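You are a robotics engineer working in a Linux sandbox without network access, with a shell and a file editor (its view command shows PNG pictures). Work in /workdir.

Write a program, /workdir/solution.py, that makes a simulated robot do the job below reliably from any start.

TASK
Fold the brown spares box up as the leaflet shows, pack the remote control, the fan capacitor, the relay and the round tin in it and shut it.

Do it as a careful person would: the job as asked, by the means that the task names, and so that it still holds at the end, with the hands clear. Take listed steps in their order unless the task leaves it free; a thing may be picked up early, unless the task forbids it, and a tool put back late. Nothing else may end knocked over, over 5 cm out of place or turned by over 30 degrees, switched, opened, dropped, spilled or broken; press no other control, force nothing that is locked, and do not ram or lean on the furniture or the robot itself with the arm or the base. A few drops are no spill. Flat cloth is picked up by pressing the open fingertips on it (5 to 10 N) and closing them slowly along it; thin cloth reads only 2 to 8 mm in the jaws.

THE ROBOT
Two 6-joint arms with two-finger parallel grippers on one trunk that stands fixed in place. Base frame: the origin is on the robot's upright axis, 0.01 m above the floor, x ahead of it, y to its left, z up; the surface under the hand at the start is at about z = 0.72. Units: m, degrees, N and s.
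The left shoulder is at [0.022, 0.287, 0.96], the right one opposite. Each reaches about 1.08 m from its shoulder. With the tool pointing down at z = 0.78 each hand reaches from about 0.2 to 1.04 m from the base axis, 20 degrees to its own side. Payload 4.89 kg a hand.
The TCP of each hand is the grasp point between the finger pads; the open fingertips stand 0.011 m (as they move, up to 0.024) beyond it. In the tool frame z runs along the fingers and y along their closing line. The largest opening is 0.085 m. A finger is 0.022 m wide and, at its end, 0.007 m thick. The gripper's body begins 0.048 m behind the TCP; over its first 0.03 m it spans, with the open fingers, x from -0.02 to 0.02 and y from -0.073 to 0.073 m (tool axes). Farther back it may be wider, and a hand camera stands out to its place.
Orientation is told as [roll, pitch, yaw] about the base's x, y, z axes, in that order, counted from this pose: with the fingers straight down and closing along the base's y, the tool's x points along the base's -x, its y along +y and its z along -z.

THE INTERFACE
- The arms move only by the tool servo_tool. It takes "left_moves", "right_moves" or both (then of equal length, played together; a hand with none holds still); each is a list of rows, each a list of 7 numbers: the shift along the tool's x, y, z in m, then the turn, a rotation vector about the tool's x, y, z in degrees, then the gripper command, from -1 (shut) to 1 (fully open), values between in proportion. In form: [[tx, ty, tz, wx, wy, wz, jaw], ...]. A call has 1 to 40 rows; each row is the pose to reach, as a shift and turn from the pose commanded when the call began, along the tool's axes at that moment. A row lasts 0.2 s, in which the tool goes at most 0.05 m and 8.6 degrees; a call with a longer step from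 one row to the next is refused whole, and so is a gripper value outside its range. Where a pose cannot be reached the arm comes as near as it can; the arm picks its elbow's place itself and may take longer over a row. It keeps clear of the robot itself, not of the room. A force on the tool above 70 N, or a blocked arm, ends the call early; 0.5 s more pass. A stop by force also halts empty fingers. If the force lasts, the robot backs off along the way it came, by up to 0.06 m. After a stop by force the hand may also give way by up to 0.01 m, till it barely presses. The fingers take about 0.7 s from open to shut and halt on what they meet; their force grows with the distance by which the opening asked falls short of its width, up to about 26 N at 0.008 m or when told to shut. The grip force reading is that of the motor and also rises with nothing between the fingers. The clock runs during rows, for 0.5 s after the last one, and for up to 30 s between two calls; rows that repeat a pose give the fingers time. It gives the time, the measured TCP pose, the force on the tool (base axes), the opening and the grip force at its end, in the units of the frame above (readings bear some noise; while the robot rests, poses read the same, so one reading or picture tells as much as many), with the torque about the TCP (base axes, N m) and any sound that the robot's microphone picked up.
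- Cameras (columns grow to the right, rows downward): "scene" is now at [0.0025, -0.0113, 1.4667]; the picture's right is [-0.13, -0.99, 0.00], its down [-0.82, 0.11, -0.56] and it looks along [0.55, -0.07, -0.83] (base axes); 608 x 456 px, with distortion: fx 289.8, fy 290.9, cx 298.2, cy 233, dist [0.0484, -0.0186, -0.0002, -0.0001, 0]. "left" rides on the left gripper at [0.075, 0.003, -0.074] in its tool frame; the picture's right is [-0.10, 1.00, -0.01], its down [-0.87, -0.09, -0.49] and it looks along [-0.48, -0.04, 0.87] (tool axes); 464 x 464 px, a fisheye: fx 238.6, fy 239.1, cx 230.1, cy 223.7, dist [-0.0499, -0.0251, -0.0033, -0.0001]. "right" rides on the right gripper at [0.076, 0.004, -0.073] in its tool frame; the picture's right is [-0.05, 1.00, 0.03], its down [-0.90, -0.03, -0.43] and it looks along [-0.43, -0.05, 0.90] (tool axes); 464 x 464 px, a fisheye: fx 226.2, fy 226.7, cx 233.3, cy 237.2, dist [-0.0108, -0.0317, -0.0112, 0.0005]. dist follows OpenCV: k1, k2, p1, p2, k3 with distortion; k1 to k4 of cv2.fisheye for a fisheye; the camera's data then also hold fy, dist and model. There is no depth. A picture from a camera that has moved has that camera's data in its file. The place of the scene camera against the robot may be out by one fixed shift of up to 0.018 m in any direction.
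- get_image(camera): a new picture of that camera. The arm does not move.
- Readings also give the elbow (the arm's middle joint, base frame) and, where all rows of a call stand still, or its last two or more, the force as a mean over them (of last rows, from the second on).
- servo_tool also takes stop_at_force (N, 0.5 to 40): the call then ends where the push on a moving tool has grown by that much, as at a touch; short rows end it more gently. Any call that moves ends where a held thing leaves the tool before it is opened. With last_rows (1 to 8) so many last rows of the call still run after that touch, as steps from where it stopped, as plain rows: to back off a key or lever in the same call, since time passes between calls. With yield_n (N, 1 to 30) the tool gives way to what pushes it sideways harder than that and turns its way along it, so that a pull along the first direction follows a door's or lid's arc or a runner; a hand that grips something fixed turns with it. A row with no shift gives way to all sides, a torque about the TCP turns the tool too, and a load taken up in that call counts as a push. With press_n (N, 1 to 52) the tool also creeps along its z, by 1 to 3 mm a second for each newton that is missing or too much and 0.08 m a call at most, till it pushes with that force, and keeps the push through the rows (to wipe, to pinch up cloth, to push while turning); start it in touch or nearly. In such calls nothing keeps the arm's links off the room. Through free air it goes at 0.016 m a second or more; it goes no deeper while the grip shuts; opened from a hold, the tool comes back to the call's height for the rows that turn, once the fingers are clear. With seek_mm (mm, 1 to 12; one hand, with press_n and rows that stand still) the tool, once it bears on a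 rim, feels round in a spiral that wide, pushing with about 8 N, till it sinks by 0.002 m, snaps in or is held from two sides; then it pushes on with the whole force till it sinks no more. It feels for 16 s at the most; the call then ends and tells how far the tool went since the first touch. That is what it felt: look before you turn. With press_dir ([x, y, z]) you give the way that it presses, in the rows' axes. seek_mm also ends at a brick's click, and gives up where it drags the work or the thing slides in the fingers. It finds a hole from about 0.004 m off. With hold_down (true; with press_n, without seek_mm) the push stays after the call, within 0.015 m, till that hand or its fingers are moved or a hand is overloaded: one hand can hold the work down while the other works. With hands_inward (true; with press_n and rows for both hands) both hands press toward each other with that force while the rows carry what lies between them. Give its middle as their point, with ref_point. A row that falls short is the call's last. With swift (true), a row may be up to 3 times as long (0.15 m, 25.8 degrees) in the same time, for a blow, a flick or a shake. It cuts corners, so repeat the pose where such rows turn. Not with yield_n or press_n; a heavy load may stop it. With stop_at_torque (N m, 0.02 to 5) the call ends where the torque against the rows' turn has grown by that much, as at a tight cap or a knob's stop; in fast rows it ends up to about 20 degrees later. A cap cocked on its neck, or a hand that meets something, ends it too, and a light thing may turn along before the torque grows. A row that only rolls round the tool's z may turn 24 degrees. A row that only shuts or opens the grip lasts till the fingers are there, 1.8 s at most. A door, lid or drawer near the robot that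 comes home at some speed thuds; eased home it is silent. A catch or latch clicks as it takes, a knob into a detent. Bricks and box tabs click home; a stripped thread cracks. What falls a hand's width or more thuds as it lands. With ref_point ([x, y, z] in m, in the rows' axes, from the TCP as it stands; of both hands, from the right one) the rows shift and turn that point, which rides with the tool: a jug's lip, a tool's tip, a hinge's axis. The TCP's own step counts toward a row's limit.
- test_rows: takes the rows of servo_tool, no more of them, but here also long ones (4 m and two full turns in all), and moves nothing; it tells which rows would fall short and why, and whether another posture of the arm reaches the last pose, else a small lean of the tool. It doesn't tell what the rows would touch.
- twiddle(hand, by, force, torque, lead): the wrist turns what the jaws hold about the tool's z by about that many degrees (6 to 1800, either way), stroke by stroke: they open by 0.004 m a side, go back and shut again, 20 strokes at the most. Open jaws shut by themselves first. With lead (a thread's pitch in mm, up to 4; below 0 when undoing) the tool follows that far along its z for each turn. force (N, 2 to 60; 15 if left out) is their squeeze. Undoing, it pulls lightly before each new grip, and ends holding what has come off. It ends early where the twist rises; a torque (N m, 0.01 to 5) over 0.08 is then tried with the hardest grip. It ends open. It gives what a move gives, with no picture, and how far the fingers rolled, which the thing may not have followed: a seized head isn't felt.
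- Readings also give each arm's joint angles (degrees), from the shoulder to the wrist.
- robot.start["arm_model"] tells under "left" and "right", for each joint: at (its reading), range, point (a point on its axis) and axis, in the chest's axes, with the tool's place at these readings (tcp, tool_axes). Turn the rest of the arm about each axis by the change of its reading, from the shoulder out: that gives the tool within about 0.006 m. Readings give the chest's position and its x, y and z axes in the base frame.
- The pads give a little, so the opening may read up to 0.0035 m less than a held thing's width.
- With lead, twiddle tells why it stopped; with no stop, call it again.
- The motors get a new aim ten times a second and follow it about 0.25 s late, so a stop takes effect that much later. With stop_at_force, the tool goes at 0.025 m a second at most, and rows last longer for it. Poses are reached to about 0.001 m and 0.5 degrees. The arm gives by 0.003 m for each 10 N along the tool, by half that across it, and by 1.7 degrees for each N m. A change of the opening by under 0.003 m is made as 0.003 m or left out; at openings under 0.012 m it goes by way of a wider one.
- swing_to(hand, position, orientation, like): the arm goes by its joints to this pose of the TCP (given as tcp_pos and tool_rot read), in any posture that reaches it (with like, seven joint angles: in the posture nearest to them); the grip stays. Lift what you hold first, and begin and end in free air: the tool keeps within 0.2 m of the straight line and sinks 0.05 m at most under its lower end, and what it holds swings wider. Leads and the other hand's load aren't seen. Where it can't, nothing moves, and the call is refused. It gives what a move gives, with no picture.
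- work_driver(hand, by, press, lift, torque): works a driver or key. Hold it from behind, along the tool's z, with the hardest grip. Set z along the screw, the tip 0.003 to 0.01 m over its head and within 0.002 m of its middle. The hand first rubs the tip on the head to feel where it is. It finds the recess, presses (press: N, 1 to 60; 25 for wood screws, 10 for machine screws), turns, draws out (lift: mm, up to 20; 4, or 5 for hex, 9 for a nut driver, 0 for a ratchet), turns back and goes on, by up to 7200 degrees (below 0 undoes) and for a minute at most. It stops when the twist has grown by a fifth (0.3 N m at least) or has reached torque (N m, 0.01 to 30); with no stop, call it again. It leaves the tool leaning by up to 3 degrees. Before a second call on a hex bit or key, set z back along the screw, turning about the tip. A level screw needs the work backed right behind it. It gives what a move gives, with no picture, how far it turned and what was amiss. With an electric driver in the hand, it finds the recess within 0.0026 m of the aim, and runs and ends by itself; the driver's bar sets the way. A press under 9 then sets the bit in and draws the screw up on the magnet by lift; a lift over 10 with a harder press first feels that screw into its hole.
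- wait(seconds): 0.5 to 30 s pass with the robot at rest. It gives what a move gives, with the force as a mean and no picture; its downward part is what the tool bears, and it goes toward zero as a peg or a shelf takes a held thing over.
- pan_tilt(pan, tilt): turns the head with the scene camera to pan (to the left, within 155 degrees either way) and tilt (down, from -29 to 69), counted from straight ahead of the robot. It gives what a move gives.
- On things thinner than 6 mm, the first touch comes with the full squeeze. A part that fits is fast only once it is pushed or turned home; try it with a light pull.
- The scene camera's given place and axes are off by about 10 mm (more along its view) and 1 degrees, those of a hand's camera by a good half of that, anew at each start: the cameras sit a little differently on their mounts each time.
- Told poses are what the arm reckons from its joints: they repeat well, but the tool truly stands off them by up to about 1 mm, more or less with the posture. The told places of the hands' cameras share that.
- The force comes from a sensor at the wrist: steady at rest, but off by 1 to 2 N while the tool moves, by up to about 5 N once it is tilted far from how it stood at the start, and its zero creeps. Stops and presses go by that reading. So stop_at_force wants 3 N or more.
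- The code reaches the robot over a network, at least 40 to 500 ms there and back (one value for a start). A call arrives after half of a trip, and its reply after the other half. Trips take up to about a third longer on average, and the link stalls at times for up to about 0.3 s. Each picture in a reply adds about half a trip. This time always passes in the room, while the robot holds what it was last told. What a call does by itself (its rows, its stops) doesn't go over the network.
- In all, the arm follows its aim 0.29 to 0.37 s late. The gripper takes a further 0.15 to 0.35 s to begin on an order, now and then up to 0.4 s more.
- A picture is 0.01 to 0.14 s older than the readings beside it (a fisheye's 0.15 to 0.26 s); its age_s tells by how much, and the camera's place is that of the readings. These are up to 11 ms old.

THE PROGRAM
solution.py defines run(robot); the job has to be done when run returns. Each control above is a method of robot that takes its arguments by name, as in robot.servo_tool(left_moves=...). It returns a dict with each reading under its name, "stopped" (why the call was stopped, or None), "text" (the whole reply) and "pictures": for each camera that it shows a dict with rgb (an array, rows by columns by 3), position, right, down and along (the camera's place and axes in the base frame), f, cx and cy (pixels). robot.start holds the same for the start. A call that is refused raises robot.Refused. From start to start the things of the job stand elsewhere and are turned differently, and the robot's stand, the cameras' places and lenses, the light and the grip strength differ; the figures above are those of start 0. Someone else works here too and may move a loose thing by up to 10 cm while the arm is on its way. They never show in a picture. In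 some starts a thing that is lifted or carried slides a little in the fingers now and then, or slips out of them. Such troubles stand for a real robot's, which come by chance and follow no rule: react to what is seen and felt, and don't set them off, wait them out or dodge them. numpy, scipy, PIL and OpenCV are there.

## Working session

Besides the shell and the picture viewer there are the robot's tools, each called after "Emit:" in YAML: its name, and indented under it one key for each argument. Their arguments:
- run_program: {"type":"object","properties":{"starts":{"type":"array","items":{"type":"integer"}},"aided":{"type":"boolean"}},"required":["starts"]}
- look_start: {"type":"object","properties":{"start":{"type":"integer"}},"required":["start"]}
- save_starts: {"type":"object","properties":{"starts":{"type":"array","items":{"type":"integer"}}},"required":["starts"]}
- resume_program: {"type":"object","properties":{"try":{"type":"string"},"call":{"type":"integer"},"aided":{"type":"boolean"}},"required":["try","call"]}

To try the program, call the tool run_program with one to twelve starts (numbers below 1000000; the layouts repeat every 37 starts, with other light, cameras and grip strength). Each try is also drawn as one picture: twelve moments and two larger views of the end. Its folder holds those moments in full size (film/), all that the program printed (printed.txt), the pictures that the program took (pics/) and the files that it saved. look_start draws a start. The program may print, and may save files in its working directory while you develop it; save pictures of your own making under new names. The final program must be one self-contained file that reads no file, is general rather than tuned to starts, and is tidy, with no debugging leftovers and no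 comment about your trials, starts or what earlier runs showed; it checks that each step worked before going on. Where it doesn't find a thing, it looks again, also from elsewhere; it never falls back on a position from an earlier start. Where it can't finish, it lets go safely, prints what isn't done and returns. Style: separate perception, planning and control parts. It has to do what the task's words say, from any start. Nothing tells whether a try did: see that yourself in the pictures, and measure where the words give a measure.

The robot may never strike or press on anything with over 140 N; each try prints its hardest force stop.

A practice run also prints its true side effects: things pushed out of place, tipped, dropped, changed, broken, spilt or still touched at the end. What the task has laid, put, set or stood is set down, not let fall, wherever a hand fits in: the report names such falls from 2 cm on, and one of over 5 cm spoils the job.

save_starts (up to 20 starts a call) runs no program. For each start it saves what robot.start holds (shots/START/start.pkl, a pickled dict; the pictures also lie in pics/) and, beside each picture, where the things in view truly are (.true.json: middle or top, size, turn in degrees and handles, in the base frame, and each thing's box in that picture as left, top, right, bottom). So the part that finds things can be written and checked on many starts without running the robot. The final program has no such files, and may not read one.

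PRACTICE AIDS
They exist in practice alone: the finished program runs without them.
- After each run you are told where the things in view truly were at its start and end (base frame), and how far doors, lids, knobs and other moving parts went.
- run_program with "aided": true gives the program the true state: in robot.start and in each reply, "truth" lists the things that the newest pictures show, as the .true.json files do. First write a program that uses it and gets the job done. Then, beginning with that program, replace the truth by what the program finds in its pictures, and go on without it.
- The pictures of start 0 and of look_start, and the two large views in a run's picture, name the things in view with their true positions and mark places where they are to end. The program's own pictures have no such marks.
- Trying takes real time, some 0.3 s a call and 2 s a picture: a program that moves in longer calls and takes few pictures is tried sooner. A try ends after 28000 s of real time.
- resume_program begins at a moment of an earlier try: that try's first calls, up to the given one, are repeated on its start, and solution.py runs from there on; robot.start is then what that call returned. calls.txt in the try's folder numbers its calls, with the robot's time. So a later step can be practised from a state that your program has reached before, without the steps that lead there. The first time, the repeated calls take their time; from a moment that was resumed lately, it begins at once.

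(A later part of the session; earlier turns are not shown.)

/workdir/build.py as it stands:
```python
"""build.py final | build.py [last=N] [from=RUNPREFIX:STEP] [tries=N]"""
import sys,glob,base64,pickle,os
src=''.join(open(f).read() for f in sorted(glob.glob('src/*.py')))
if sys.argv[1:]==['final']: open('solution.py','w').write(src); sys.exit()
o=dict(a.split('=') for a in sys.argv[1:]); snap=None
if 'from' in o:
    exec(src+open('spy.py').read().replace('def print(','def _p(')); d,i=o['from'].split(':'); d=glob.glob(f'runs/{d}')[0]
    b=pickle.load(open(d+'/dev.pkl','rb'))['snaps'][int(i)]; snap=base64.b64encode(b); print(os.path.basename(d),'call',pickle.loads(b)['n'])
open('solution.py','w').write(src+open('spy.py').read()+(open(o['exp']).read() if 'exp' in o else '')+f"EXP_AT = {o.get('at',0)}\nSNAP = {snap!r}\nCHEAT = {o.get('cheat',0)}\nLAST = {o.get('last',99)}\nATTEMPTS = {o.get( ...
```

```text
truly, at the end (base frame, m): brown spares box middle [0.782, 0.168, 0.732], turned -1.0 degrees; remote control middle [0.784, 0.203, 0.742], turned 90.0 degrees; brown spares box inside top [0.782, 0.169, 0.734], turned -1.0 degrees; fan capacitor middle [0.786, 0.15, 0.744], turned -1.0 degrees; relay middle [0.717, 0.146, 0.744], turned 90.0 degrees; round tin middle [0.844, 0.144, 0.743], turned -169.0 degrees; blue picking tray middle [0.534, -0.131, 0.737], turned 48.0 degrees; brown spares box right back ear middle [0.85, 0.235, 0.759], turned to 89.6 degrees (shut 90.0, open 0.0); brown spares box back wall middle [0.783, 0.24, 0.759], turned to 87.7 degrees (shut 90.0, open 0.0); brown spares box left side middle [0.685, 0.169, 0.759], turned to 89.5 degrees (shut 90.0, open 0.0); brown spares box left lid wing middle [0.691, 0.173, 0.764], turned to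 93.2 degrees (shut 90.0, open 0.0); brown spares box right lid wing middle [0.872, 0.171, 0.764], turned to 94.0 degrees (shut 90.0, open 0.0); brown spares box lid middle [0.782, 0.175, 0.784], turned to 93.4 degrees (shut 90.0, open 0.0); brown spares box right side middle [0.878, 0.167, 0.759], turned to 89.5 degrees (shut 90.0, open 0.0); brown spares box left back ear middle [0.715, 0.237, 0.759], turned to 89.6 degrees (shut 90.0, open 0.0); brown spares box wall top middle [0.781, 0.099, 0.786], turned to 83.0 degrees (shut 90.0, open 0.0)
truly, parts that move: brown spares box left front ear turns from 90 (shut) to 0 (open) degrees: -0 at the start, -26.6 to 144.6 on the way, 89.6 at the end; brown spares box left side turns from 90 (shut) to 0 (open) degrees: 0 at the start, 0 to 145.8 on the way, 89.5 at the end; brown spares box front wall turns from 90 (shut) to 0 (open) degrees: -0 at the start, -0 to 93 on the way, 89.5 at the end; brown spares box left back ear turns from 90 (shut) to 0 (open) degrees: 0 at the start, -26.6 to 157.3 on the way, 89.6 at the end; brown spares box wall top turns from 90 (shut) to 0 (open) degrees: -0 at the start, -0 to 89.8 on the way, 83 at the end; brown spares box inner wall turns from 90 (shut) to 0 (open) degrees: -0 at the start, -0 to 121.6 on the way, 96.2 at the end; brown spares box back wall turns from 90 (shut) to 0 (open) degrees: -0 at the start, -1.7 to 90.5 on the way, 87.7 at the end; brown spares box left lid wing turns from 90 (shut) to 0 (open) degrees: 0 at the start, 0 to 158.3 on the way, 93.2 at the end
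The box is packed and shut.

start 236: the program ran to its end; ended at 1147 s after 502 calls; force stops 0; side effects: none; picture: runs/076_start236/film.png
truly, at the start (base frame, m): brown spares box middle [0.807, 0.118, 0.734], turned -41.0 degrees; remote control middle [0.644, -0.2, 0.745], turned 145.0 degrees; brown spares box inside top [0.808, 0.119, 0.735], turned -41.0 degrees; fan capacitor middle [0.611, -0.105, 0.747], turned 105.0 degrees; relay middle [0.558, -0.154, 0.747], turned 151.0 degrees; round tin middle [0.515, -0.203, 0.746], turned 16.0 degrees; brown spares box left front ear middle [0.65, 0.126, 0.734], turned to -0.0 degrees (shut 90.0, open 0.0); brown spares box left side middle [0.715, 0.199, 0.734], turned to 0.0 degrees (shut 90.0, open 0.0); brown spares box left back ear middle [0.779, 0.272, 0.734], turned to 0.0 degrees (shut 90.0, open 0.0); brown spares box front wall middle [0.742, 0.044, 0.734], turned to -0.0 degrees (shut 90.0, open 0.0); brown spares box wall top middle [0.723, 0.022, 0.734], turned to -0.0 degrees (shut 90.0, open 0.0); brown spares box inner wall middle [0.703, -0.001, 0.734], turned to -0.0 degrees (shut 90.0, open 0.0); brown spares box back wall middle [0.872, 0.192, 0.734], turned to -0.0 degrees (shut 90.0, open 0.0); brown spares box left lid wing middle [0.851, 0.338, 0.734], turned to 0.0 degrees (shut 90.0, open 0.0); blue picking tray middle [0.602, -0.183, 0.739], turned -42.0 degrees; brown spares box lid middle [0.933, 0.262, 0.734], turned to 0.0 degrees (shut 90.0, open 0.0)
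truly, at the end (base frame, m): brown spares box middle [0.793, 0.127, 0.734], turned 18.0 degrees; remote control middle [0.783, 0.161, 0.744], turned 108.0 degrees; brown spares box inside top [0.793, 0.129, 0.735], turned 18.0 degrees; fan capacitor middle [0.808, 0.1, 0.746], turned -162.0 degrees; relay middle [0.74, 0.085, 0.746], turned 107.0 degrees; round tin middle [0.859, 0.124, 0.744], turned 48.0 degrees; blue picking tray middle [0.602, -0.183, 0.739], turned -42.0 degrees; brown spares box right back ear middle [0.836, 0.213, 0.761], turned to 89.6 degrees (shut 90.0, open 0.0); brown spares box left side middle [0.701, 0.098, 0.761], turned to 89.5 degrees (shut 90.0, open 0.0); brown spares box right lid wing middle [0.878, 0.159, 0.766], turned to 95.4 degrees (shut 90.0, open 0.0); brown spares box left lid wing middle [0.706, 0.104, 0.766], turned to 95.6 degrees (shut 90.0, open 0.0); brown spares box back wall middle [0.771, 0.197, 0.761], turned to 87.7 degrees (shut 90.0, open 0.0); brown spares box right side middle [0.885, 0.157, 0.761], turned to 89.5 degrees (shut 90.0, open 0.0); brown spares box lid middle [0.791, 0.134, 0.786], turned to 93.5 degrees (shut 90.0, open 0.0); brown spares box wall top middle [0.814, 0.062, 0.787], turned to 85.8 degrees (shut 90.0, open 0.0); brown spares box left back ear middle [0.708, 0.172, 0.761], turned to 89.6 degrees (shut 90.0, open 0.0)
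truly, parts that move: brown spares box left front ear turns from 90 (shut) to 0 (open) degrees: -0 at the start, -24.9 to 144.9 on the way, 89.6 at the end; brown spares box left side turns from 90 (shut) to 0 (open) degrees: 0 at the start, 0 to 145.1 on the way, 89.5 at the end; brown spares box left back ear turns from 90 (shut) to 0 (open) degrees: 0 at the start, -24.8 to 158 on the way, 89.6 at the end; brown spares box front wall turns from 90 (shut) to 0 (open) degrees: -0 at the start, -0 to 93.2 on the way, 89.5 at the end; brown spares box wall top turns from 90 (shut) to 0 (open) degrees: -0 at the start, -0 to 89.9 on the way, 85.8 at the end; brown spares box inner wall turns from 90 (shut) to 0 (open) degrees: -0 at the start, -0 to 120.5 on the way, 93.4 at the end; brown spares box back wall turns from 90 (shut) to 0 (open) degrees: -0 at the start, -1.6 to 90.5 on the way, 87.7 at the end; brown spares box left lid wing turns from 90 (shut) to 0 (open) degrees: 0 at the start, -0.2 to 162.4 on the way, 95.6 at the end
The box is packed and shut.

start 237: the program ran to its end; ended at 1188 s after 530 calls; force stops 0; side effects: none; picture: runs/076_start237/film.png
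truly, at the start (base frame, m): brown spares box middle [0.754, 0.177, 0.74], turned -48.0 degrees; remote control middle [0.556, -0.106, 0.751], turned -131.0 degrees; brown spares box inside top [0.755, 0.178, 0.741], turned -48.0 degrees; fan capacitor middle [0.461, -0.119, 0.751], turned 154.0 degrees; relay middle [0.505, -0.165, 0.752], turned -95.0 degrees; round tin middle [0.538, -0.215, 0.751], turned -40.0 degrees; brown spares box left side middle [0.672, 0.269, 0.74], turned to 0.0 degrees (shut 90.0, open 0.0); brown spares box left front ear middle [0.599, 0.204, 0.74], turned to -0.0 degrees (shut 90.0, open 0.0); brown spares box left back ear middle [0.745, 0.334, 0.74], turned to 0.0 degrees (shut 90.0, open 0.0); brown spares box front wall middle [0.68, 0.112, 0.74], turned to -0.0 degrees (shut 90.0, open 0.0); brown spares box wall top middle [0.658, 0.092, 0.74], turned to -0.0 degrees (shut 90.0, open 0.0); brown spares box back wall middle [0.827, 0.242, 0.74], turned to -0.0 degrees (shut 90.0, open 0.0); brown spares box left lid wing middle [0.824, 0.39, 0.74], turned to 0.0 degrees (shut 90.0, open 0.0); brown spares box inner wall middle [0.636, 0.072, 0.74], turned to -0.0 degrees (shut 90.0, open 0.0); blue picking tray middle [0.527, -0.122, 0.744], turned 46.0 degrees; brown spares box lid middle [0.897, 0.304, 0.74], turned to 0.0 degrees (shut 90.0, open 0.0)
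truly, at the end (base frame, m): brown spares box middle [0.738, 0.161, 0.74], turned -18.0 degrees; remote control middle [0.75, 0.196, 0.75], turned -108.0 degrees; brown spares box inside top [0.739, 0.163, 0.741], turned -18.0 degrees; fan capacitor middle [0.733, 0.135, 0.75], turned 163.0 degrees; relay middle [0.678, 0.158, 0.751], turned -108.0 degrees; round tin middle [0.79, 0.12, 0.75], turned -44.0 degrees; blue picking tray middle [0.527, -0.122, 0.744], turned 46.0 degrees; brown spares box right back ear middle [0.824, 0.205, 0.766], turned to 89.5 degrees (shut 90.0, open 0.0); brown spares box back wall middle [0.761, 0.23, 0.766], turned to 87.7 degrees (shut 90.0, open 0.0); brown spares box wall top middle [0.717, 0.096, 0.793], turned to 82.9 degrees (shut 90.0, open 0.0); brown spares box left side middle [0.646, 0.192, 0.766], turned to 89.4 degrees (shut 90.0, open 0.0); brown spares box left lid wing middle [0.653, 0.194, 0.772], turned to 93.4 degrees (shut 90.0, open 0.0); brown spares box front wall middle [0.716, 0.093, 0.766], turned to 89.5 degrees (shut 90.0, open 0.0); blue shirt middle [1.237, 0.42, 0.785], its own corners (two of the hem, then the upper outer ends) [[1.181, 0.343, 0.745], [1.229, 0.44, 0.743], [1.282, 0.275, 0.754], [1.146, 0.406, 0.743]], the middle of its top edge [1.333, 0.482, 0.747], 12% lying open; brown spares box inner wall middle [0.718, 0.1, 0.767], turned to 96.3 degrees (shut 90.0, open 0.0); brown spares box lid flap middle [0.719, 0.104, 0.768], turned to 86.6 degrees (shut 90.0, open 0.0)
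truly, parts that move: brown spares box left side turns from 90 (shut) to 0 (open) degrees: 0 at the start, 0 to 145.4 on the way, 89.4 at the end; brown spares box left front ear turns from 90 (shut) to 0 (open) degrees: -0 at the start, -25.6 to 144.9 on the way, 89.6 at the end; brown spares box left back ear turns from 90 (shut) to 0 (open) degrees: 0 at the start, -25.6 to 157.4 on the way, 89.5 at the end; brown spares box front wall turns from 90 (shut) to 0 (open) degrees: -0 at the start, -0 to 92.9 on the way, 89.5 at the end; brown spares box wall top turns from 90 (shut) to 0 (open) degrees: -0 at the start, -0 to 89.9 on the way, 82.9 at the end; brown spares box back wall turns from 90 (shut) to 0 (open) degrees: -0 at the start, -1.7 to 90.5 on the way, 87.7 at the end; brown spares box left lid wing turns from 90 (shut) to 0 (open) degrees: 0 at the start, -0.4 to 159.2 on the way, 93.4 at the end; brown spares box inner wall turns from 90 (shut) to 0 (open) degrees: -0 at the start, -0 to 121.3 on the way, 96.3 at the end
pack the round tin: the round tin isn't where it was
The box is packed and shut.

start 238: the program ran to its end; ended at 1127 s after 513 calls; force stops 0; side effects: none; picture: runs/076_start238/film.png
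truly, at the start (base frame, m): brown spares box middle [0.762, 0.037, 0.737], turned -56.0 degrees; remote control middle [0.639, -0.313, 0.748], turned 63.0 degrees; brown spares box inside top [0.763, 0.038, 0.739], turned -56.0 degrees; fan capacitor middle [0.714, -0.286, 0.749], turned -174.0 degrees; relay middle [0.634, -0.248, 0.751], turned -99.0 degrees; round tin middle [0.57, -0.241, 0.749], turned 150.0 degrees; brown spares box left front ear middle [0.613, 0.086, 0.737], turned to -0.0 degrees (shut 90.0, open 0.0); brown spares box inner wall middle [0.631, -0.05, 0.737], turned to 0.0 degrees (shut 90.0, open 0.0); brown spares box wall top middle [0.655, -0.034, 0.737], turned to -0.0 degrees (shut 90.0, open 0.0); blue picking tray middle [0.639, -0.286, 0.742], turned -107.0 degrees; brown spares box front wall middle [0.68, -0.017, 0.737], turned to -0.0 degrees (shut 90.0, open 0.0); brown spares box left side middle [0.694, 0.14, 0.737], turned to 0.0 degrees (shut 90.0, open 0.0); brown spares box right front ear middle [0.749, -0.119, 0.737], turned to -0.0 degrees (shut 90.0, open 0.0); brown spares box left back ear middle [0.775, 0.194, 0.737], turned to 0.0 degrees (shut 90.0, open 0.0); brown spares box right side middle [0.83, -0.066, 0.737], turned to 0.0 degrees (shut 90.0, open 0.0); brown spares box back wall middle [0.844, 0.091, 0.737], turned to -0.0 degrees (shut 90.0, open 0.0)
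truly, at the end (base frame, m): brown spares box middle [0.76, 0.04, 0.737], turned 18.0 degrees; remote control middle [0.75, 0.075, 0.747], turned 109.0 degrees; brown spares box inside top [0.759, 0.041, 0.739], turned 18.0 degrees; fan capacitor middle [0.774, 0.015, 0.748], turned -161.0 degrees; relay middle [0.716, 0.001, 0.75], turned -71.0 degrees; round tin middle [0.826, 0.038, 0.748], turned 170.0 degrees; brown spares box right back ear middle [0.803, 0.126, 0.764], turned to 89.4 degrees (shut 90.0, open 0.0); brown spares box right lid wing middle [0.845, 0.072, 0.772], turned to 92.2 degrees (shut 90.0, open 0.0); brown spares box right side middle [0.852, 0.07, 0.764], turned to 89.1 degrees (shut 90.0, open 0.0); brown spares box left lid wing middle [0.671, 0.014, 0.772], turned to 87.9 degrees (shut 90.0, open 0.0); brown spares box back wall middle [0.737, 0.109, 0.764], turned to 87.5 degrees (shut 90.0, open 0.0); brown spares box left side middle [0.668, 0.009, 0.764], turned to 89.1 degrees (shut 90.0, open 0.0); brown spares box lid middle [0.758, 0.047, 0.792], turned to 90.9 degrees (shut 90.0, open 0.0); blue picking tray middle [0.639, -0.286, 0.742], turned -107.0 degrees; brown spares box left back ear middle [0.674, 0.084, 0.764], turned to 89.4 degrees (shut 90.0, open 0.0); brown spares box wall top middle [0.781, -0.025, 0.791], turned to 84.4 degrees (shut 90.0, open 0.0)
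truly, parts that move: brown spares box left front ear turns from 90 (shut) to 0 (open) degrees: -0 at the start, -25.4 to 142.8 on the way, 89.6 at the end; brown spares box inner wall turns from 90 (shut) to 0 (open) degrees: 0 at the start, 0 to 121.2 on the way, 94.8 at the end; brown spares box wall top turns from 90 (shut) to 0 (open) degrees: -0 at the start, -0 to 89.3 on the way, 84.4 at the end; brown spares box front wall turns from 90 (shut) to 0 (open) degrees: -0 at the start, -0 to 93.1 on the way, 89.5 at the end; brown spares box left side turns from 90 (shut) to 0 (open) degrees: 0 at the start, 0 to 145.3 on the way, 89.1 at the end; brown spares box right front ear turns from 90 (shut) to 0 (open) degrees: -0 at the start, -25.4 to 148.1 on the way, 89.6 at the end; brown spares box left back ear turns from 90 (shut) to 0 (open) degrees: 0 at the start, -25.3 to 158.7 on the way, 89.4 at the end; brown spares box right side turns from 90 (shut) to 0 (open) degrees: 0 at the start, 0 to 145.4 on the way, 89.1 at the end
pack the relay: the relay isn't where it was
The box is packed and shut.

start 239: the program ran to its end; ended at 1090 s after 525 calls; force stops 0; side effects: none; picture: runs/076_start239/film.png
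truly, at the start (base frame, m): brown spares box middle [0.745, 0.088, 0.734], turned -26.0 degrees; remote control middle [0.506, -0.155, 0.745], turned -27.0 degrees; brown spares box inside top [0.746, 0.089, 0.736], turned -26.0 degrees; fan capacitor middle [0.476, -0.281, 0.746], turned 123.0 degrees; relay middle [0.529, -0.231, 0.748], turned 80.0 degrees; round tin middle [0.586, -0.174, 0.746], turned 78.0 degrees; brown spares box left front ear middle [0.592, 0.054, 0.734], turned to -0.0 degrees (shut 90.0, open 0.0); brown spares box left side middle [0.634, 0.142, 0.734], turned to -0.0 degrees (shut 90.0, open 0.0); brown spares box front wall middle [0.702, 0.0, 0.734], turned to -0.0 degrees (shut 90.0, open 0.0); brown spares box left back ear middle [0.677, 0.229, 0.734], turned to 0.0 degrees (shut 90.0, open 0.0); brown spares box wall top middle [0.689, -0.027, 0.734], turned to -0.0 degrees (shut 90.0, open 0.0); brown spares box inner wall middle [0.676, -0.054, 0.734], turned to -0.0 degrees (shut 90.0, open 0.0); blue picking tray middle [0.526, -0.205, 0.739], turned 139.0 degrees; brown spares box back wall middle [0.788, 0.176, 0.734], turned to -0.0 degrees (shut 90.0, open 0.0); brown spares box left lid wing middle [0.73, 0.312, 0.734], turned to 0.0 degrees (shut 90.0, open 0.0); brown spares box right front ear middle [0.813, -0.054, 0.734], turned to -0.0 degrees (shut 90.0, open 0.0)
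truly, at the end (base frame, m): brown spares box middle [0.772, 0.095, 0.734], turned 4.0 degrees; remote control middle [0.769, 0.131, 0.744], turned -86.0 degrees; brown spares box inside top [0.772, 0.097, 0.736], turned 4.0 degrees; fan capacitor middle [0.779, 0.068, 0.745], turned -176.0 degrees; relay middle [0.711, 0.067, 0.746], turned 95.0 degrees; round tin middle [0.835, 0.077, 0.745], turned 96.0 degrees; blue picking tray middle [0.526, -0.205, 0.739], turned 139.0 degrees; brown spares box right back ear middle [0.834, 0.169, 0.761], turned to 89.5 degrees (shut 90.0, open 0.0); brown spares box back wall middle [0.766, 0.168, 0.761], turned to 87.6 degrees (shut 90.0, open 0.0); brown spares box left back ear middle [0.699, 0.158, 0.761], turned to 89.5 degrees (shut 90.0, open 0.0); brown spares box wall top middle [0.777, 0.027, 0.788], turned to 82.9 degrees (shut 90.0, open 0.0); brown spares box left side middle [0.675, 0.088, 0.761], turned to 89.3 degrees (shut 90.0, open 0.0); brown spares box left lid wing middle [0.682, 0.092, 0.767], turned to 96.6 degrees (shut 90.0, open 0.0); brown spares box lid middle [0.771, 0.102, 0.787], turned to 92.2 degrees (shut 90.0, open 0.0); brown spares box right lid wing middle [0.861, 0.106, 0.767], turned to 95.3 degrees (shut 90.0, open 0.0); brown spares box front wall middle [0.777, 0.024, 0.761], turned to 89.5 degrees (shut 90.0, open 0.0)
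truly, parts that move: brown spares box left front ear turns from 90 (shut) to 0 (open) degrees: -0 at the start, -23.8 to 143.7 on the way, 89.6 at the end; brown spares box left side turns from 90 (shut) to 0 (open) degrees: -0 at the start, -0 to 144.7 on the way, 89.3 at the end; brown spares box front wall turns from 90 (shut) to 0 (open) degrees: -0 at the start, -0 to 93.1 on the way, 89.5 at the end; brown spares box left back ear turns from 90 (shut) to 0 (open) degrees: 0 at the start, -23.7 to 159.3 on the way, 89.5 at the end; brown spares box wall top turns from 90 (shut) to 0 (open) degrees: -0 at the start, -0 to 89.9 on the way, 82.9 at the end; brown spares box inner wall turns from 90 (shut) to 0 (open) degrees: -0 at the start, -0 to 121.4 on the way, 96.3 at the end; brown spares box back wall turns from 90 (shut) to 0 (open) degrees: -0 at the start, -1.4 to 90.5 on the way, 87.6 at the end; brown spares box left lid wing turns from 90 (shut) to 0 (open) degrees: 0 at the start, -0.3 to 164.5 on the way, 96.6 at the end
pack the round tin: the round tin isn't where it was
The box is packed and shut.

start 240: the program ran to its end; ended at 1547 s after 681 calls; force stops 0; side effects: none; picture: runs/076_start240/film.png
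truly, at the start (base frame, m): brown spares box middle [0.371, 0.468, 0.733], turned -19.0 degrees; remote control middle [0.437, 0.073, 0.744], turned 128.0 degrees; brown spares box inside top [0.372, 0.47, 0.735], turned -19.0 degrees; fan capacitor middle [0.436, 0.168, 0.746], turned -117.0 degrees; relay middle [0.38, 0.129, 0.747], turned 130.0 degrees; round tin middle [0.329, 0.095, 0.745], turned -54.0 degrees; blue picking tray middle [0.418, 0.115, 0.738], turned -41.0 degrees; brown spares box back wall middle [0.403, 0.561, 0.733], turned to -0.0 degrees (shut 90.0, open 0.0); brown spares box right back ear middle [0.519, 0.52, 0.733], turned to 0.0 degrees (shut 90.0, open 0.0); brown spares box right side middle [0.488, 0.428, 0.733], turned to 0.0 degrees (shut 90.0, open 0.0); brown spares box lid middle [0.434, 0.649, 0.733], turned to 0.0 degrees (shut 90.0, open 0.0); brown spares box right lid wing middle [0.541, 0.615, 0.733], turned to 0.0 degrees (shut 90.0, open 0.0); brown spares box left back ear middle [0.287, 0.6, 0.733], turned to 0.0 degrees (shut 90.0, open 0.0); brown spares box front wall middle [0.339, 0.375, 0.733], turned to -0.0 degrees (shut 90.0, open 0.0); brown spares box left side middle [0.255, 0.508, 0.733], turned to 0.0 degrees (shut 90.0, open 0.0); brown spares box right front ear middle [0.456, 0.336, 0.733], turned to -0.0 degrees (shut 90.0, open 0.0)
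truly, at the end (base frame, m): brown spares box middle [0.404, 0.437, 0.733], turned -5.0 degrees; remote control middle [0.406, 0.475, 0.743], turned -95.0 degrees; brown spares box inside top [0.404, 0.439, 0.735], turned -5.0 degrees; fan capacitor middle [0.406, 0.418, 0.744], turned -5.0 degrees; relay middle [0.341, 0.419, 0.745], turned 85.0 degrees; round tin middle [0.461, 0.411, 0.744], turned -14.0 degrees; washing basket middle [0.598, 1.054, 0.777], turned 3.0 degrees; brown spares box back wall middle [0.409, 0.509, 0.76], turned to 87.6 degrees (shut 90.0, open 0.0); brown spares box left back ear middle [0.342, 0.511, 0.76], turned to 89.5 degrees (shut 90.0, open 0.0); brown spares box right back ear middle [0.476, 0.5, 0.76], turned to 89.5 degrees (shut 90.0, open 0.0); blue picking tray middle [0.418, 0.116, 0.738], turned -41.0 degrees
truly, parts that move: brown spares box back wall turns from 90 (shut) to 0 (open) degrees: -0 at the start, -1.4 to 90.5 on the way, 87.6 at the end; brown spares box right back ear turns from 90 (shut) to 0 (open) degrees: 0 at the start, -26.9 to 156.4 on the way, 89.5 at the end; brown spares box right side turns from 90 (shut) to 0 (open) degrees: 0 at the start, 0 to 145.9 on the way, 90 at the end; brown spares box lid turns from 90 (shut) to 0 (open) degrees: 0 at the start, -1 to 92.3 on the way, 92.3 at the end; brown spares box right lid wing turns from 90 (shut) to 0 (open) degrees: 0 at the start, 0 to 163.2 on the way, 95.6 at the end; brown spares box left back ear turns from 90 (shut) to 0 (open) degrees: 0 at the start, -25.6 to 159.1 on the way, 89.5 at the end; brown spares box front wall turns from 90 (shut) to 0 (open) degrees: -0 at the start, -0.1 to 91.5 on the way, 89.6 at the end; brown spares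 box left side turns from 90 (shut) to 0 (open) degrees: 0 at the start, 0 to 145.4 on the way, 89.3 at the end
pack the fan capacitor: the fan capacitor isn't where it was
The box is packed and shut.

start 241: the program ran to its end; ended at 1074 s after 499 calls; force stops 0; side effects: none; picture: runs/076_start241/film.png
truly, at the start (base frame, m): brown spares box middle [0.644, 0.209, 0.734], turned 12.0 degrees; remote control middle [0.72, -0.114, 0.745], turned 79.0 degrees; brown spares box inside top [0.643, 0.211, 0.736], turned 12.0 degrees; fan capacitor middle [0.635, -0.193, 0.746], turned 128.0 degrees; relay middle [0.713, -0.174, 0.748], turned -90.0 degrees; round tin middle [0.77, -0.214, 0.746], turned 92.0 degrees; brown spares box left side middle [0.523, 0.183, 0.734], turned to 0.0 degrees (shut 90.0, open 0.0); brown spares box left front ear middle [0.544, 0.088, 0.734], turned to -0.0 degrees (shut 90.0, open 0.0); blue picking tray middle [0.709, -0.162, 0.738], turned 90.0 degrees; brown spares box left back ear middle [0.503, 0.279, 0.734], turned to 0.0 degrees (shut 90.0, open 0.0); brown spares box front wall middle [0.664, 0.113, 0.734], turned to -0.0 degrees (shut 90.0, open 0.0); brown spares box wall top middle [0.671, 0.084, 0.734], turned to -0.0 degrees (shut 90.0, open 0.0); brown spares box back wall middle [0.623, 0.305, 0.734], turned to -0.0 degrees (shut 90.0, open 0.0); brown spares box inner wall middle [0.677, 0.055, 0.734], turned to -0.0 degrees (shut 90.0, open 0.0); brown spares box left lid wing middle [0.493, 0.376, 0.734], turned to 0.0 degrees (shut 90.0, open 0.0); brown spares box right side middle [0.764, 0.235, 0.734], turned to 0.0 degrees (shut 90.0, open 0.0)
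truly, at the end (base frame, m): brown spares box middle [0.659, 0.234, 0.734], turned 27.0 degrees; remote control middle [0.642, 0.265, 0.745], turned 116.0 degrees; brown spares box inside top [0.659, 0.235, 0.736], turned 27.0 degrees; fan capacitor middle [0.675, 0.211, 0.745], turned -153.0 degrees; relay middle [0.62, 0.189, 0.747], turned -63.0 degrees; round tin middle [0.722, 0.24, 0.745], turned 148.0 degrees; blue picking tray middle [0.709, -0.162, 0.738], turned 90.0 degrees; brown spares box back wall middle [0.627, 0.299, 0.761], turned to 87.6 degrees (shut 90.0, open 0.0); blue shirt middle [0.761, 0.707, 0.78], its own corners (two of the hem, then the upper outer ends) [[0.776, 0.614, 0.741], [0.741, 0.716, 0.738], [0.896, 0.637, 0.749], [0.707, 0.634, 0.738]], the middle of its top edge [0.784, 0.82, 0.741], 12% lying open; brown spares box left back ear middle [0.568, 0.264, 0.761], turned to 89.5 degrees (shut 90.0, open 0.0); brown spares box right back ear middle [0.689, 0.325, 0.761], turned to 89.5 degrees (shut 90.0, open 0.0); brown spares box wall top middle [0.69, 0.172, 0.787], turned to 84.3 degrees (shut 90.0, open 0.0); brown spares box lid middle [0.656, 0.24, 0.787], turned to 92.3 degrees (shut 90.0, open 0.0); washing basket middle [0.783, 0.717, 0.777], turned 4.0 degrees; brown spares box front wall middle [0.692, 0.17, 0.761], turned to 89.5 degrees (shut 90.0, open 0.0); brown spares box inner wall middle [0.689, 0.176, 0.762], turned to 94.9 degrees (shut 90.0, open 0.0)
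truly, parts that move: brown spares box left side turns from 90 (shut) to 0 (open) degrees: 0 at the start, 0 to 144.6 on the way, 89.2 at the end; brown spares box left front ear turns from 90 (shut) to 0 (open) degrees: -0 at the start, -23.4 to 145.8 on the way, 89.6 at the end; brown spares box left back ear turns from 90 (shut) to 0 (open) degrees: 0 at the start, -23.4 to 159.6 on the way, 89.5 at the end; brown spares box front wall turns from 90 (shut) to 0 (open) degrees: -0 at the start, -0 to 93.1 on the way, 89.5 at the end; brown spares box wall top turns from 90 (shut) to 0 (open) degrees: -0 at the start, -0 to 91.3 on the way, 84.3 at the end; brown spares box back wall turns from 90 (shut) to 0 (open) degrees: -0 at the start, -1.4 to 90.5 on the way, 87.6 at the end; brown spares box inner wall turns from 90 (shut) to 0 (open) degrees: -0 at the start, -0 to 120.9 on the way, 94.9 at the end; brown spares box left lid wing turns from 90 (shut) to 0 (open) degrees: 0 at the start, 0 to 156.5 on the way, 91.8 at the end
The box is packed and shut.
```

```bash
cd /workdir && ls runs | tail -15 && ls runs/076_start240 && wc -l solution.py && cp solution.py /tmp/sol_check.py && python3 build.py final && cmp solution.py /tmp/sol_check.py && echo same
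```

```text
075_start209
075_start218
075_start7
076_start230
076_start231
076_start232
076_start233
076_start234
076_start235
076_start236
076_start237
076_start238
076_start239
076_start240
076_start241
calls.txt
film
film.png
pics
printed.txt
solution.py
1938 solution.py
same
```

View /workdir/runs/076_start240/film.png

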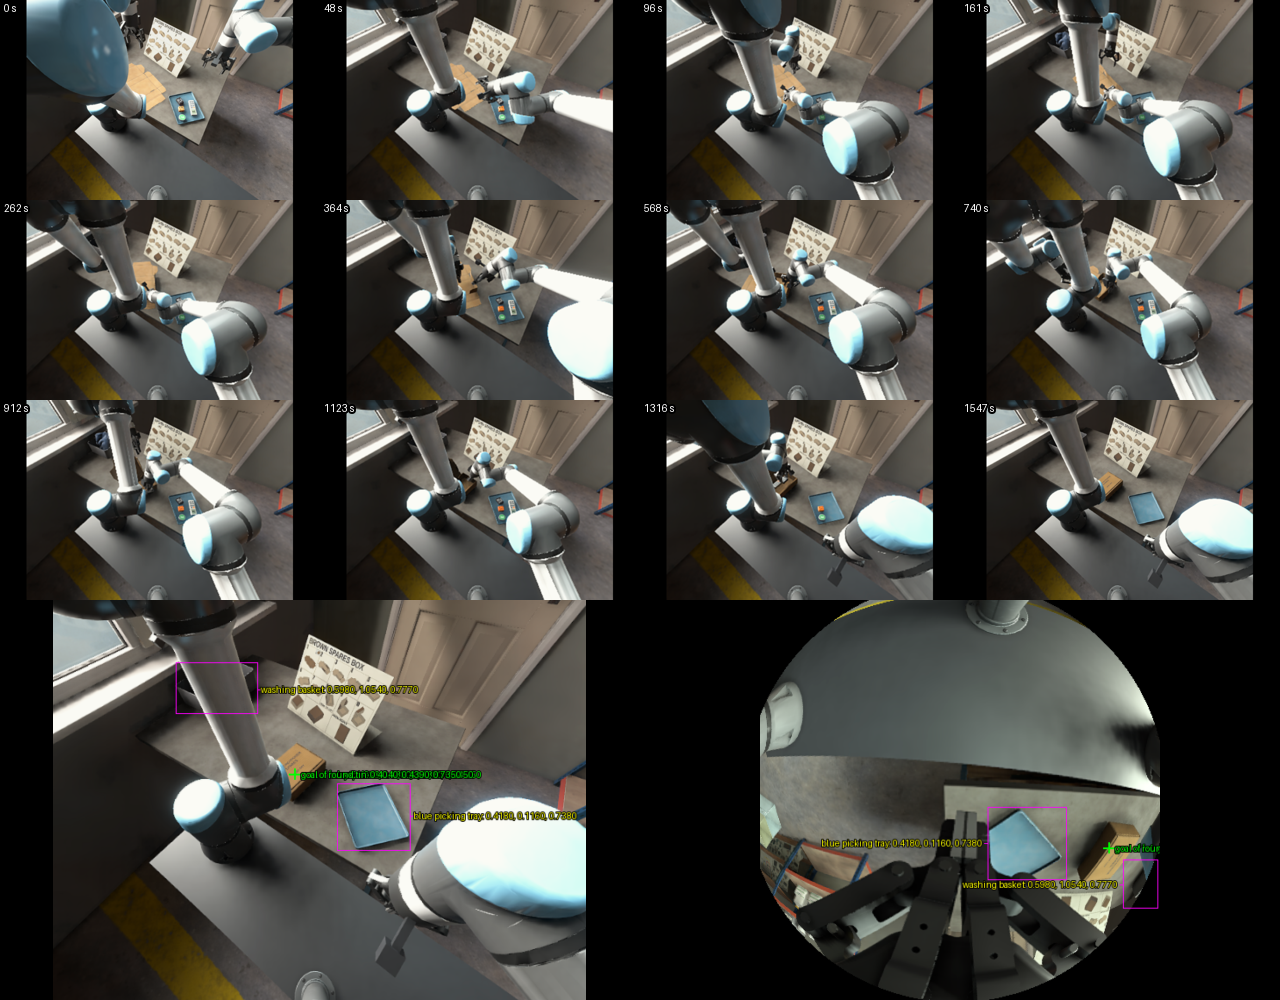

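Emit:
run_program:
  starts: [242,243,244,245,246,247,248,249,250,251,252,253]

```text
start 242: the program ran to its end; ended at 1433 s after 590 calls; force stops 0; side effects: none; picture: runs/077_start242/film.png
truly, at the start (base frame, m): brown spares box middle [0.512, 0.456, 0.736], turned -9.0 degrees; remote control middle [0.599, 0.072, 0.748], turned -26.0 degrees; brown spares box inside top [0.513, 0.457, 0.738], turned -9.0 degrees; fan capacitor middle [0.616, -0.03, 0.748], turned -134.0 degrees; relay middle [0.661, 0.032, 0.75], turned 27.0 degrees; round tin middle [0.694, 0.075, 0.747], turned 47.0 degrees; brown spares box front wall middle [0.497, 0.358, 0.736], turned to -0.0 degrees (shut 90.0, open 0.0); brown spares box wall top middle [0.492, 0.329, 0.736], turned to -0.0 degrees (shut 90.0, open 0.0); blue picking tray middle [0.646, 0.043, 0.741], turned 143.0 degrees; brown spares box inner wall middle [0.488, 0.3, 0.736], turned to -0.0 degrees (shut 90.0, open 0.0); brown spares box left front ear middle [0.375, 0.379, 0.736], turned to -0.0 degrees (shut 90.0, open 0.0); brown spares box left side middle [0.391, 0.475, 0.736], turned to -0.0 degrees (shut 90.0, open 0.0); brown spares box right front ear middle [0.618, 0.34, 0.736], turned to -0.0 degrees (shut 90.0, open 0.0); brown spares box right side middle [0.634, 0.436, 0.736], turned to 0.0 degrees (shut 90.0, open 0.0); brown spares box back wall middle [0.528, 0.553, 0.736], turned to -0.0 degrees (shut 90.0, open 0.0); brown spares box left back ear middle [0.406, 0.571, 0.736], turned to 0.0 degrees (shut 90.0, open 0.0)
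truly, at the end (base frame, m): brown spares box middle [0.495, 0.453, 0.736], turned 6.0 degrees; remote control middle [0.491, 0.489, 0.747], turned 96.0 degrees; brown spares box inside top [0.495, 0.454, 0.738], turned 6.0 degrees; fan capacitor middle [0.497, 0.433, 0.747], turned 6.0 degrees; relay middle [0.433, 0.423, 0.749], turned 96.0 degrees; round tin middle [0.557, 0.436, 0.746], turned 100.0 degrees; brown spares box wall top middle [0.502, 0.385, 0.79], turned to 80.7 degrees (shut 90.0, open 0.0); blue picking tray middle [0.646, 0.043, 0.741], turned 143.0 degrees; brown spares box front wall middle [0.502, 0.381, 0.763], turned to 89.5 degrees (shut 90.0, open 0.0); brown spares box back wall middle [0.487, 0.525, 0.763], turned to 87.7 degrees (shut 90.0, open 0.0); brown spares box inner wall middle [0.501, 0.388, 0.764], turned to 98.4 degrees (shut 90.0, open 0.0); brown spares box right back ear middle [0.555, 0.528, 0.763], turned to 89.6 degrees (shut 90.0, open 0.0); brown spares box lid flap middle [0.501, 0.393, 0.763], turned to 86.0 degrees (shut 90.0, open 0.0); brown spares box left back ear middle [0.421, 0.514, 0.763], turned to 89.6 degrees (shut 90.0, open 0.0); brown spares box left side middle [0.399, 0.443, 0.763], turned to 89.5 degrees (shut 90.0, open 0.0); blue shirt middle [0.843, 0.91, 0.783], its own corners (two of the hem, then the upper outer ends) [[0.84, 0.816, 0.742], [0.825, 0.923, 0.74], [0.961, 0.814, 0.751], [0.775, 0.848, 0.74]], the middle of its top edge [0.888, 1.016, 0.744], 12% lying open
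truly, parts that move: brown spares box front wall turns from 90 (shut) to 0 (open) degrees: -0 at the start, -0 to 92.7 on the way, 89.5 at the end; brown spares box wall top turns from 90 (shut) to 0 (open) degrees: -0 at the start, -0 to 89.8 on the way, 80.7 at the end; brown spares box inner wall turns from 90 (shut) to 0 (open) degrees: -0 at the start, -0 to 120.5 on the way, 98.4 at the end; brown spares box left front ear turns from 90 (shut) to 0 (open) degrees: -0 at the start, -23.4 to 146.4 on the way, 89.6 at the end; brown spares box left side turns from 90 (shut) to 0 (open) degrees: -0 at the start, -0 to 144.6 on the way, 89.5 at the end; brown spares box right front ear turns from 90 (shut) to 0 (open) degrees: -0 at the start, -27 to 145.5 on the way, 89.6 at the end; brown spares box right side turns from 90 (shut) to 0 (open) degrees: 0 at the start, 0 to 145.9 on the way, 89.5 at the end; brown spares box back wall turns from 90 (shut) to 0 (open) degrees: -0 at the start, -1.6 to 90.5 on the way, 87.7 at the end
pack the round tin: the round tin isn't where it was
The box is packed and shut.

start 243: the program ran to its end; ended at 1062 s after 472 calls; force stops 0; side effects: none; picture: runs/077_start243/film.png
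truly, at the start (base frame, m): brown spares box middle [0.67, 0.173, 0.736], turned -44.0 degrees; remote control middle [0.512, -0.183, 0.749], turned -14.0 degrees; brown spares box inside top [0.671, 0.174, 0.738], turned -44.0 degrees; fan capacitor middle [0.445, -0.089, 0.748], turned 167.0 degrees; relay middle [0.428, -0.156, 0.75], turned 106.0 degrees; round tin middle [0.406, -0.219, 0.748], turned 72.0 degrees; brown spares box wall top middle [0.58, 0.081, 0.736], turned to -0.0 degrees (shut 90.0, open 0.0); brown spares box front wall middle [0.601, 0.103, 0.736], turned to -0.0 degrees (shut 90.0, open 0.0); brown spares box inner wall middle [0.56, 0.06, 0.736], turned to -0.0 degrees (shut 90.0, open 0.0); brown spares box left front ear middle [0.514, 0.189, 0.736], turned to -0.0 degrees (shut 90.0, open 0.0); blue picking tray middle [0.48, -0.162, 0.741], turned -13.0 degrees; brown spares box left side middle [0.582, 0.259, 0.736], turned to -0.0 degrees (shut 90.0, open 0.0); brown spares box right front ear middle [0.69, 0.017, 0.736], turned to -0.0 degrees (shut 90.0, open 0.0); brown spares box right side middle [0.758, 0.087, 0.736], turned to 0.0 degrees (shut 90.0, open 0.0); brown spares box back wall middle [0.739, 0.243, 0.736], turned to -0.0 degrees (shut 90.0, open 0.0); brown spares box left back ear middle [0.651, 0.329, 0.736], turned to 0.0 degrees (shut 90.0, open 0.0)
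truly, at the end (base frame, m): brown spares box middle [0.673, 0.172, 0.736], turned -1.0 degrees; remote control middle [0.668, 0.208, 0.747], turned 89.0 degrees; brown spares box inside top [0.673, 0.173, 0.738], turned -1.0 degrees; fan capacitor middle [0.675, 0.145, 0.747], turned -180.0 degrees; relay middle [0.606, 0.149, 0.749], turned 89.0 degrees; round tin middle [0.735, 0.149, 0.747], turned 85.0 degrees; blue picking tray middle [0.48, -0.162, 0.741], turned -13.0 degrees; brown spares box right back ear middle [0.741, 0.239, 0.763], turned to 89.6 degrees (shut 90.0, open 0.0); brown spares box left side middle [0.576, 0.173, 0.763], turned to 89.4 degrees (shut 90.0, open 0.0); brown spares box left lid wing middle [0.583, 0.177, 0.768], turned to 95.6 degrees (shut 90.0, open 0.0); brown spares box back wall middle [0.673, 0.244, 0.763], turned to 87.7 degrees (shut 90.0, open 0.0); brown spares box wall top middle [0.672, 0.103, 0.79], turned to 85.3 degrees (shut 90.0, open 0.0); brown spares box right lid wing middle [0.763, 0.175, 0.768], turned to 93.5 degrees (shut 90.0, open 0.0); blue shirt middle [1.209, 0.387, 0.783], its own corners (two of the hem, then the upper outer ends) [[1.154, 0.311, 0.742], [1.202, 0.408, 0.741], [1.254, 0.242, 0.751], [1.119, 0.374, 0.74]], the middle of its top edge [1.306, 0.449, 0.744], 12% lying open; brown spares box right side middle [0.769, 0.171, 0.763], turned to 89.4 degrees (shut 90.0, open 0.0); brown spares box front wall middle [0.672, 0.1, 0.763], turned to 89.5 degrees (shut 90.0, open 0.0)
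truly, parts that move: brown spares box wall top turns from 90 (shut) to 0 (open) degrees: -0 at the start, -0 to 89.8 on the way, 85.3 at the end; brown spares box front wall turns from 90 (shut) to 0 (open) degrees: -0 at the start, -0 to 92.8 on the way, 89.5 at the end; brown spares box inner wall turns from 90 (shut) to 0 (open) degrees: -0 at the start, -0 to 121.2 on the way, 93.9 at the end; brown spares box left front ear turns from 90 (shut) to 0 (open) degrees: -0 at the start, -25.7 to 148.6 on the way, 89.6 at the end; brown spares box left side turns from 90 (shut) to 0 (open) degrees: -0 at the start, -0 to 145.4 on the way, 89.4 at the end; brown spares box right front ear turns from 90 (shut) to 0 (open) degrees: -0 at the start, -24.2 to 145 on the way, 89.6 at the end; brown spares box right side turns from 90 (shut) to 0 (open) degrees: 0 at the start, 0 to 144.9 on the way, 89.4 at the end; brown spares box back wall turns from 90 (shut) to 0 (open) degrees: -0 at the start, -1.6 to 90.5 on the way, 87.7 at the end
The box is packed and shut.

start 244: the program ran to its end; ended at 1366 s after 582 calls; force stops 0; side effects: none; picture: runs/077_start244/film.png
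truly, at the start (base frame, m): brown spares box middle [0.463, 0.501, 0.738], turned -21.0 degrees; remote control middle [0.516, 0.121, 0.749], turned 81.0 degrees; brown spares box inside top [0.463, 0.502, 0.739], turned -21.0 degrees; fan capacitor middle [0.629, 0.17, 0.75], turned 71.0 degrees; relay middle [0.573, 0.186, 0.751], turned 51.0 degrees; round tin middle [0.502, 0.216, 0.75], turned -73.0 degrees; brown spares box back wall middle [0.498, 0.592, 0.738], turned to -0.0 degrees (shut 90.0, open 0.0); brown spares box left back ear middle [0.383, 0.636, 0.738], turned to 0.0 degrees (shut 90.0, open 0.0); brown spares box left side middle [0.348, 0.545, 0.738], turned to -0.0 degrees (shut 90.0, open 0.0); brown spares box left lid wing middle [0.428, 0.722, 0.738], turned to 0.0 degrees (shut 90.0, open 0.0); brown spares box lid middle [0.531, 0.679, 0.738], turned to 0.0 degrees (shut 90.0, open 0.0); blue picking tray middle [0.547, 0.155, 0.742], turned -111.0 degrees; brown spares box right back ear middle [0.612, 0.548, 0.738], turned to 0.0 degrees (shut 90.0, open 0.0); brown spares box front wall middle [0.428, 0.409, 0.738], turned to -0.0 degrees (shut 90.0, open 0.0); brown spares box left front ear middle [0.313, 0.453, 0.738], turned to -0.0 degrees (shut 90.0, open 0.0); brown spares box right side middle [0.578, 0.457, 0.738], turned to 0.0 degrees (shut 90.0, open 0.0)
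truly, at the end (base frame, m): brown spares box middle [0.465, 0.499, 0.738], turned 23.0 degrees; remote control middle [0.455, 0.534, 0.748], turned 114.0 degrees; brown spares box inside top [0.464, 0.5, 0.739], turned 23.0 degrees; fan capacitor middle [0.476, 0.481, 0.749], turned 23.0 degrees; relay middle [0.418, 0.453, 0.75], turned 113.0 degrees; round tin middle [0.531, 0.502, 0.749], turned -36.0 degrees; blue shirt middle [0.779, 0.967, 0.784], its own corners (two of the hem, then the upper outer ends) [[0.775, 0.873, 0.744], [0.761, 0.98, 0.742], [0.897, 0.872, 0.752], [0.711, 0.906, 0.741]], the middle of its top edge [0.824, 1.073, 0.745], 12% lying open; brown spares box right back ear middle [0.499, 0.588, 0.765], turned to 89.5 degrees (shut 90.0, open 0.0); washing basket middle [0.802, 0.973, 0.777], turned -7.0 degrees; brown spares box back wall middle [0.436, 0.566, 0.764], turned to 87.6 degrees (shut 90.0, open 0.0); brown spares box right lid wing middle [0.547, 0.539, 0.771], turned to 92.1 degrees (shut 90.0, open 0.0); brown spares box right side middle [0.554, 0.537, 0.764], turned to 89.4 degrees (shut 90.0, open 0.0); brown spares box lid middle [0.462, 0.505, 0.791], turned to 92.5 degrees (shut 90.0, open 0.0)
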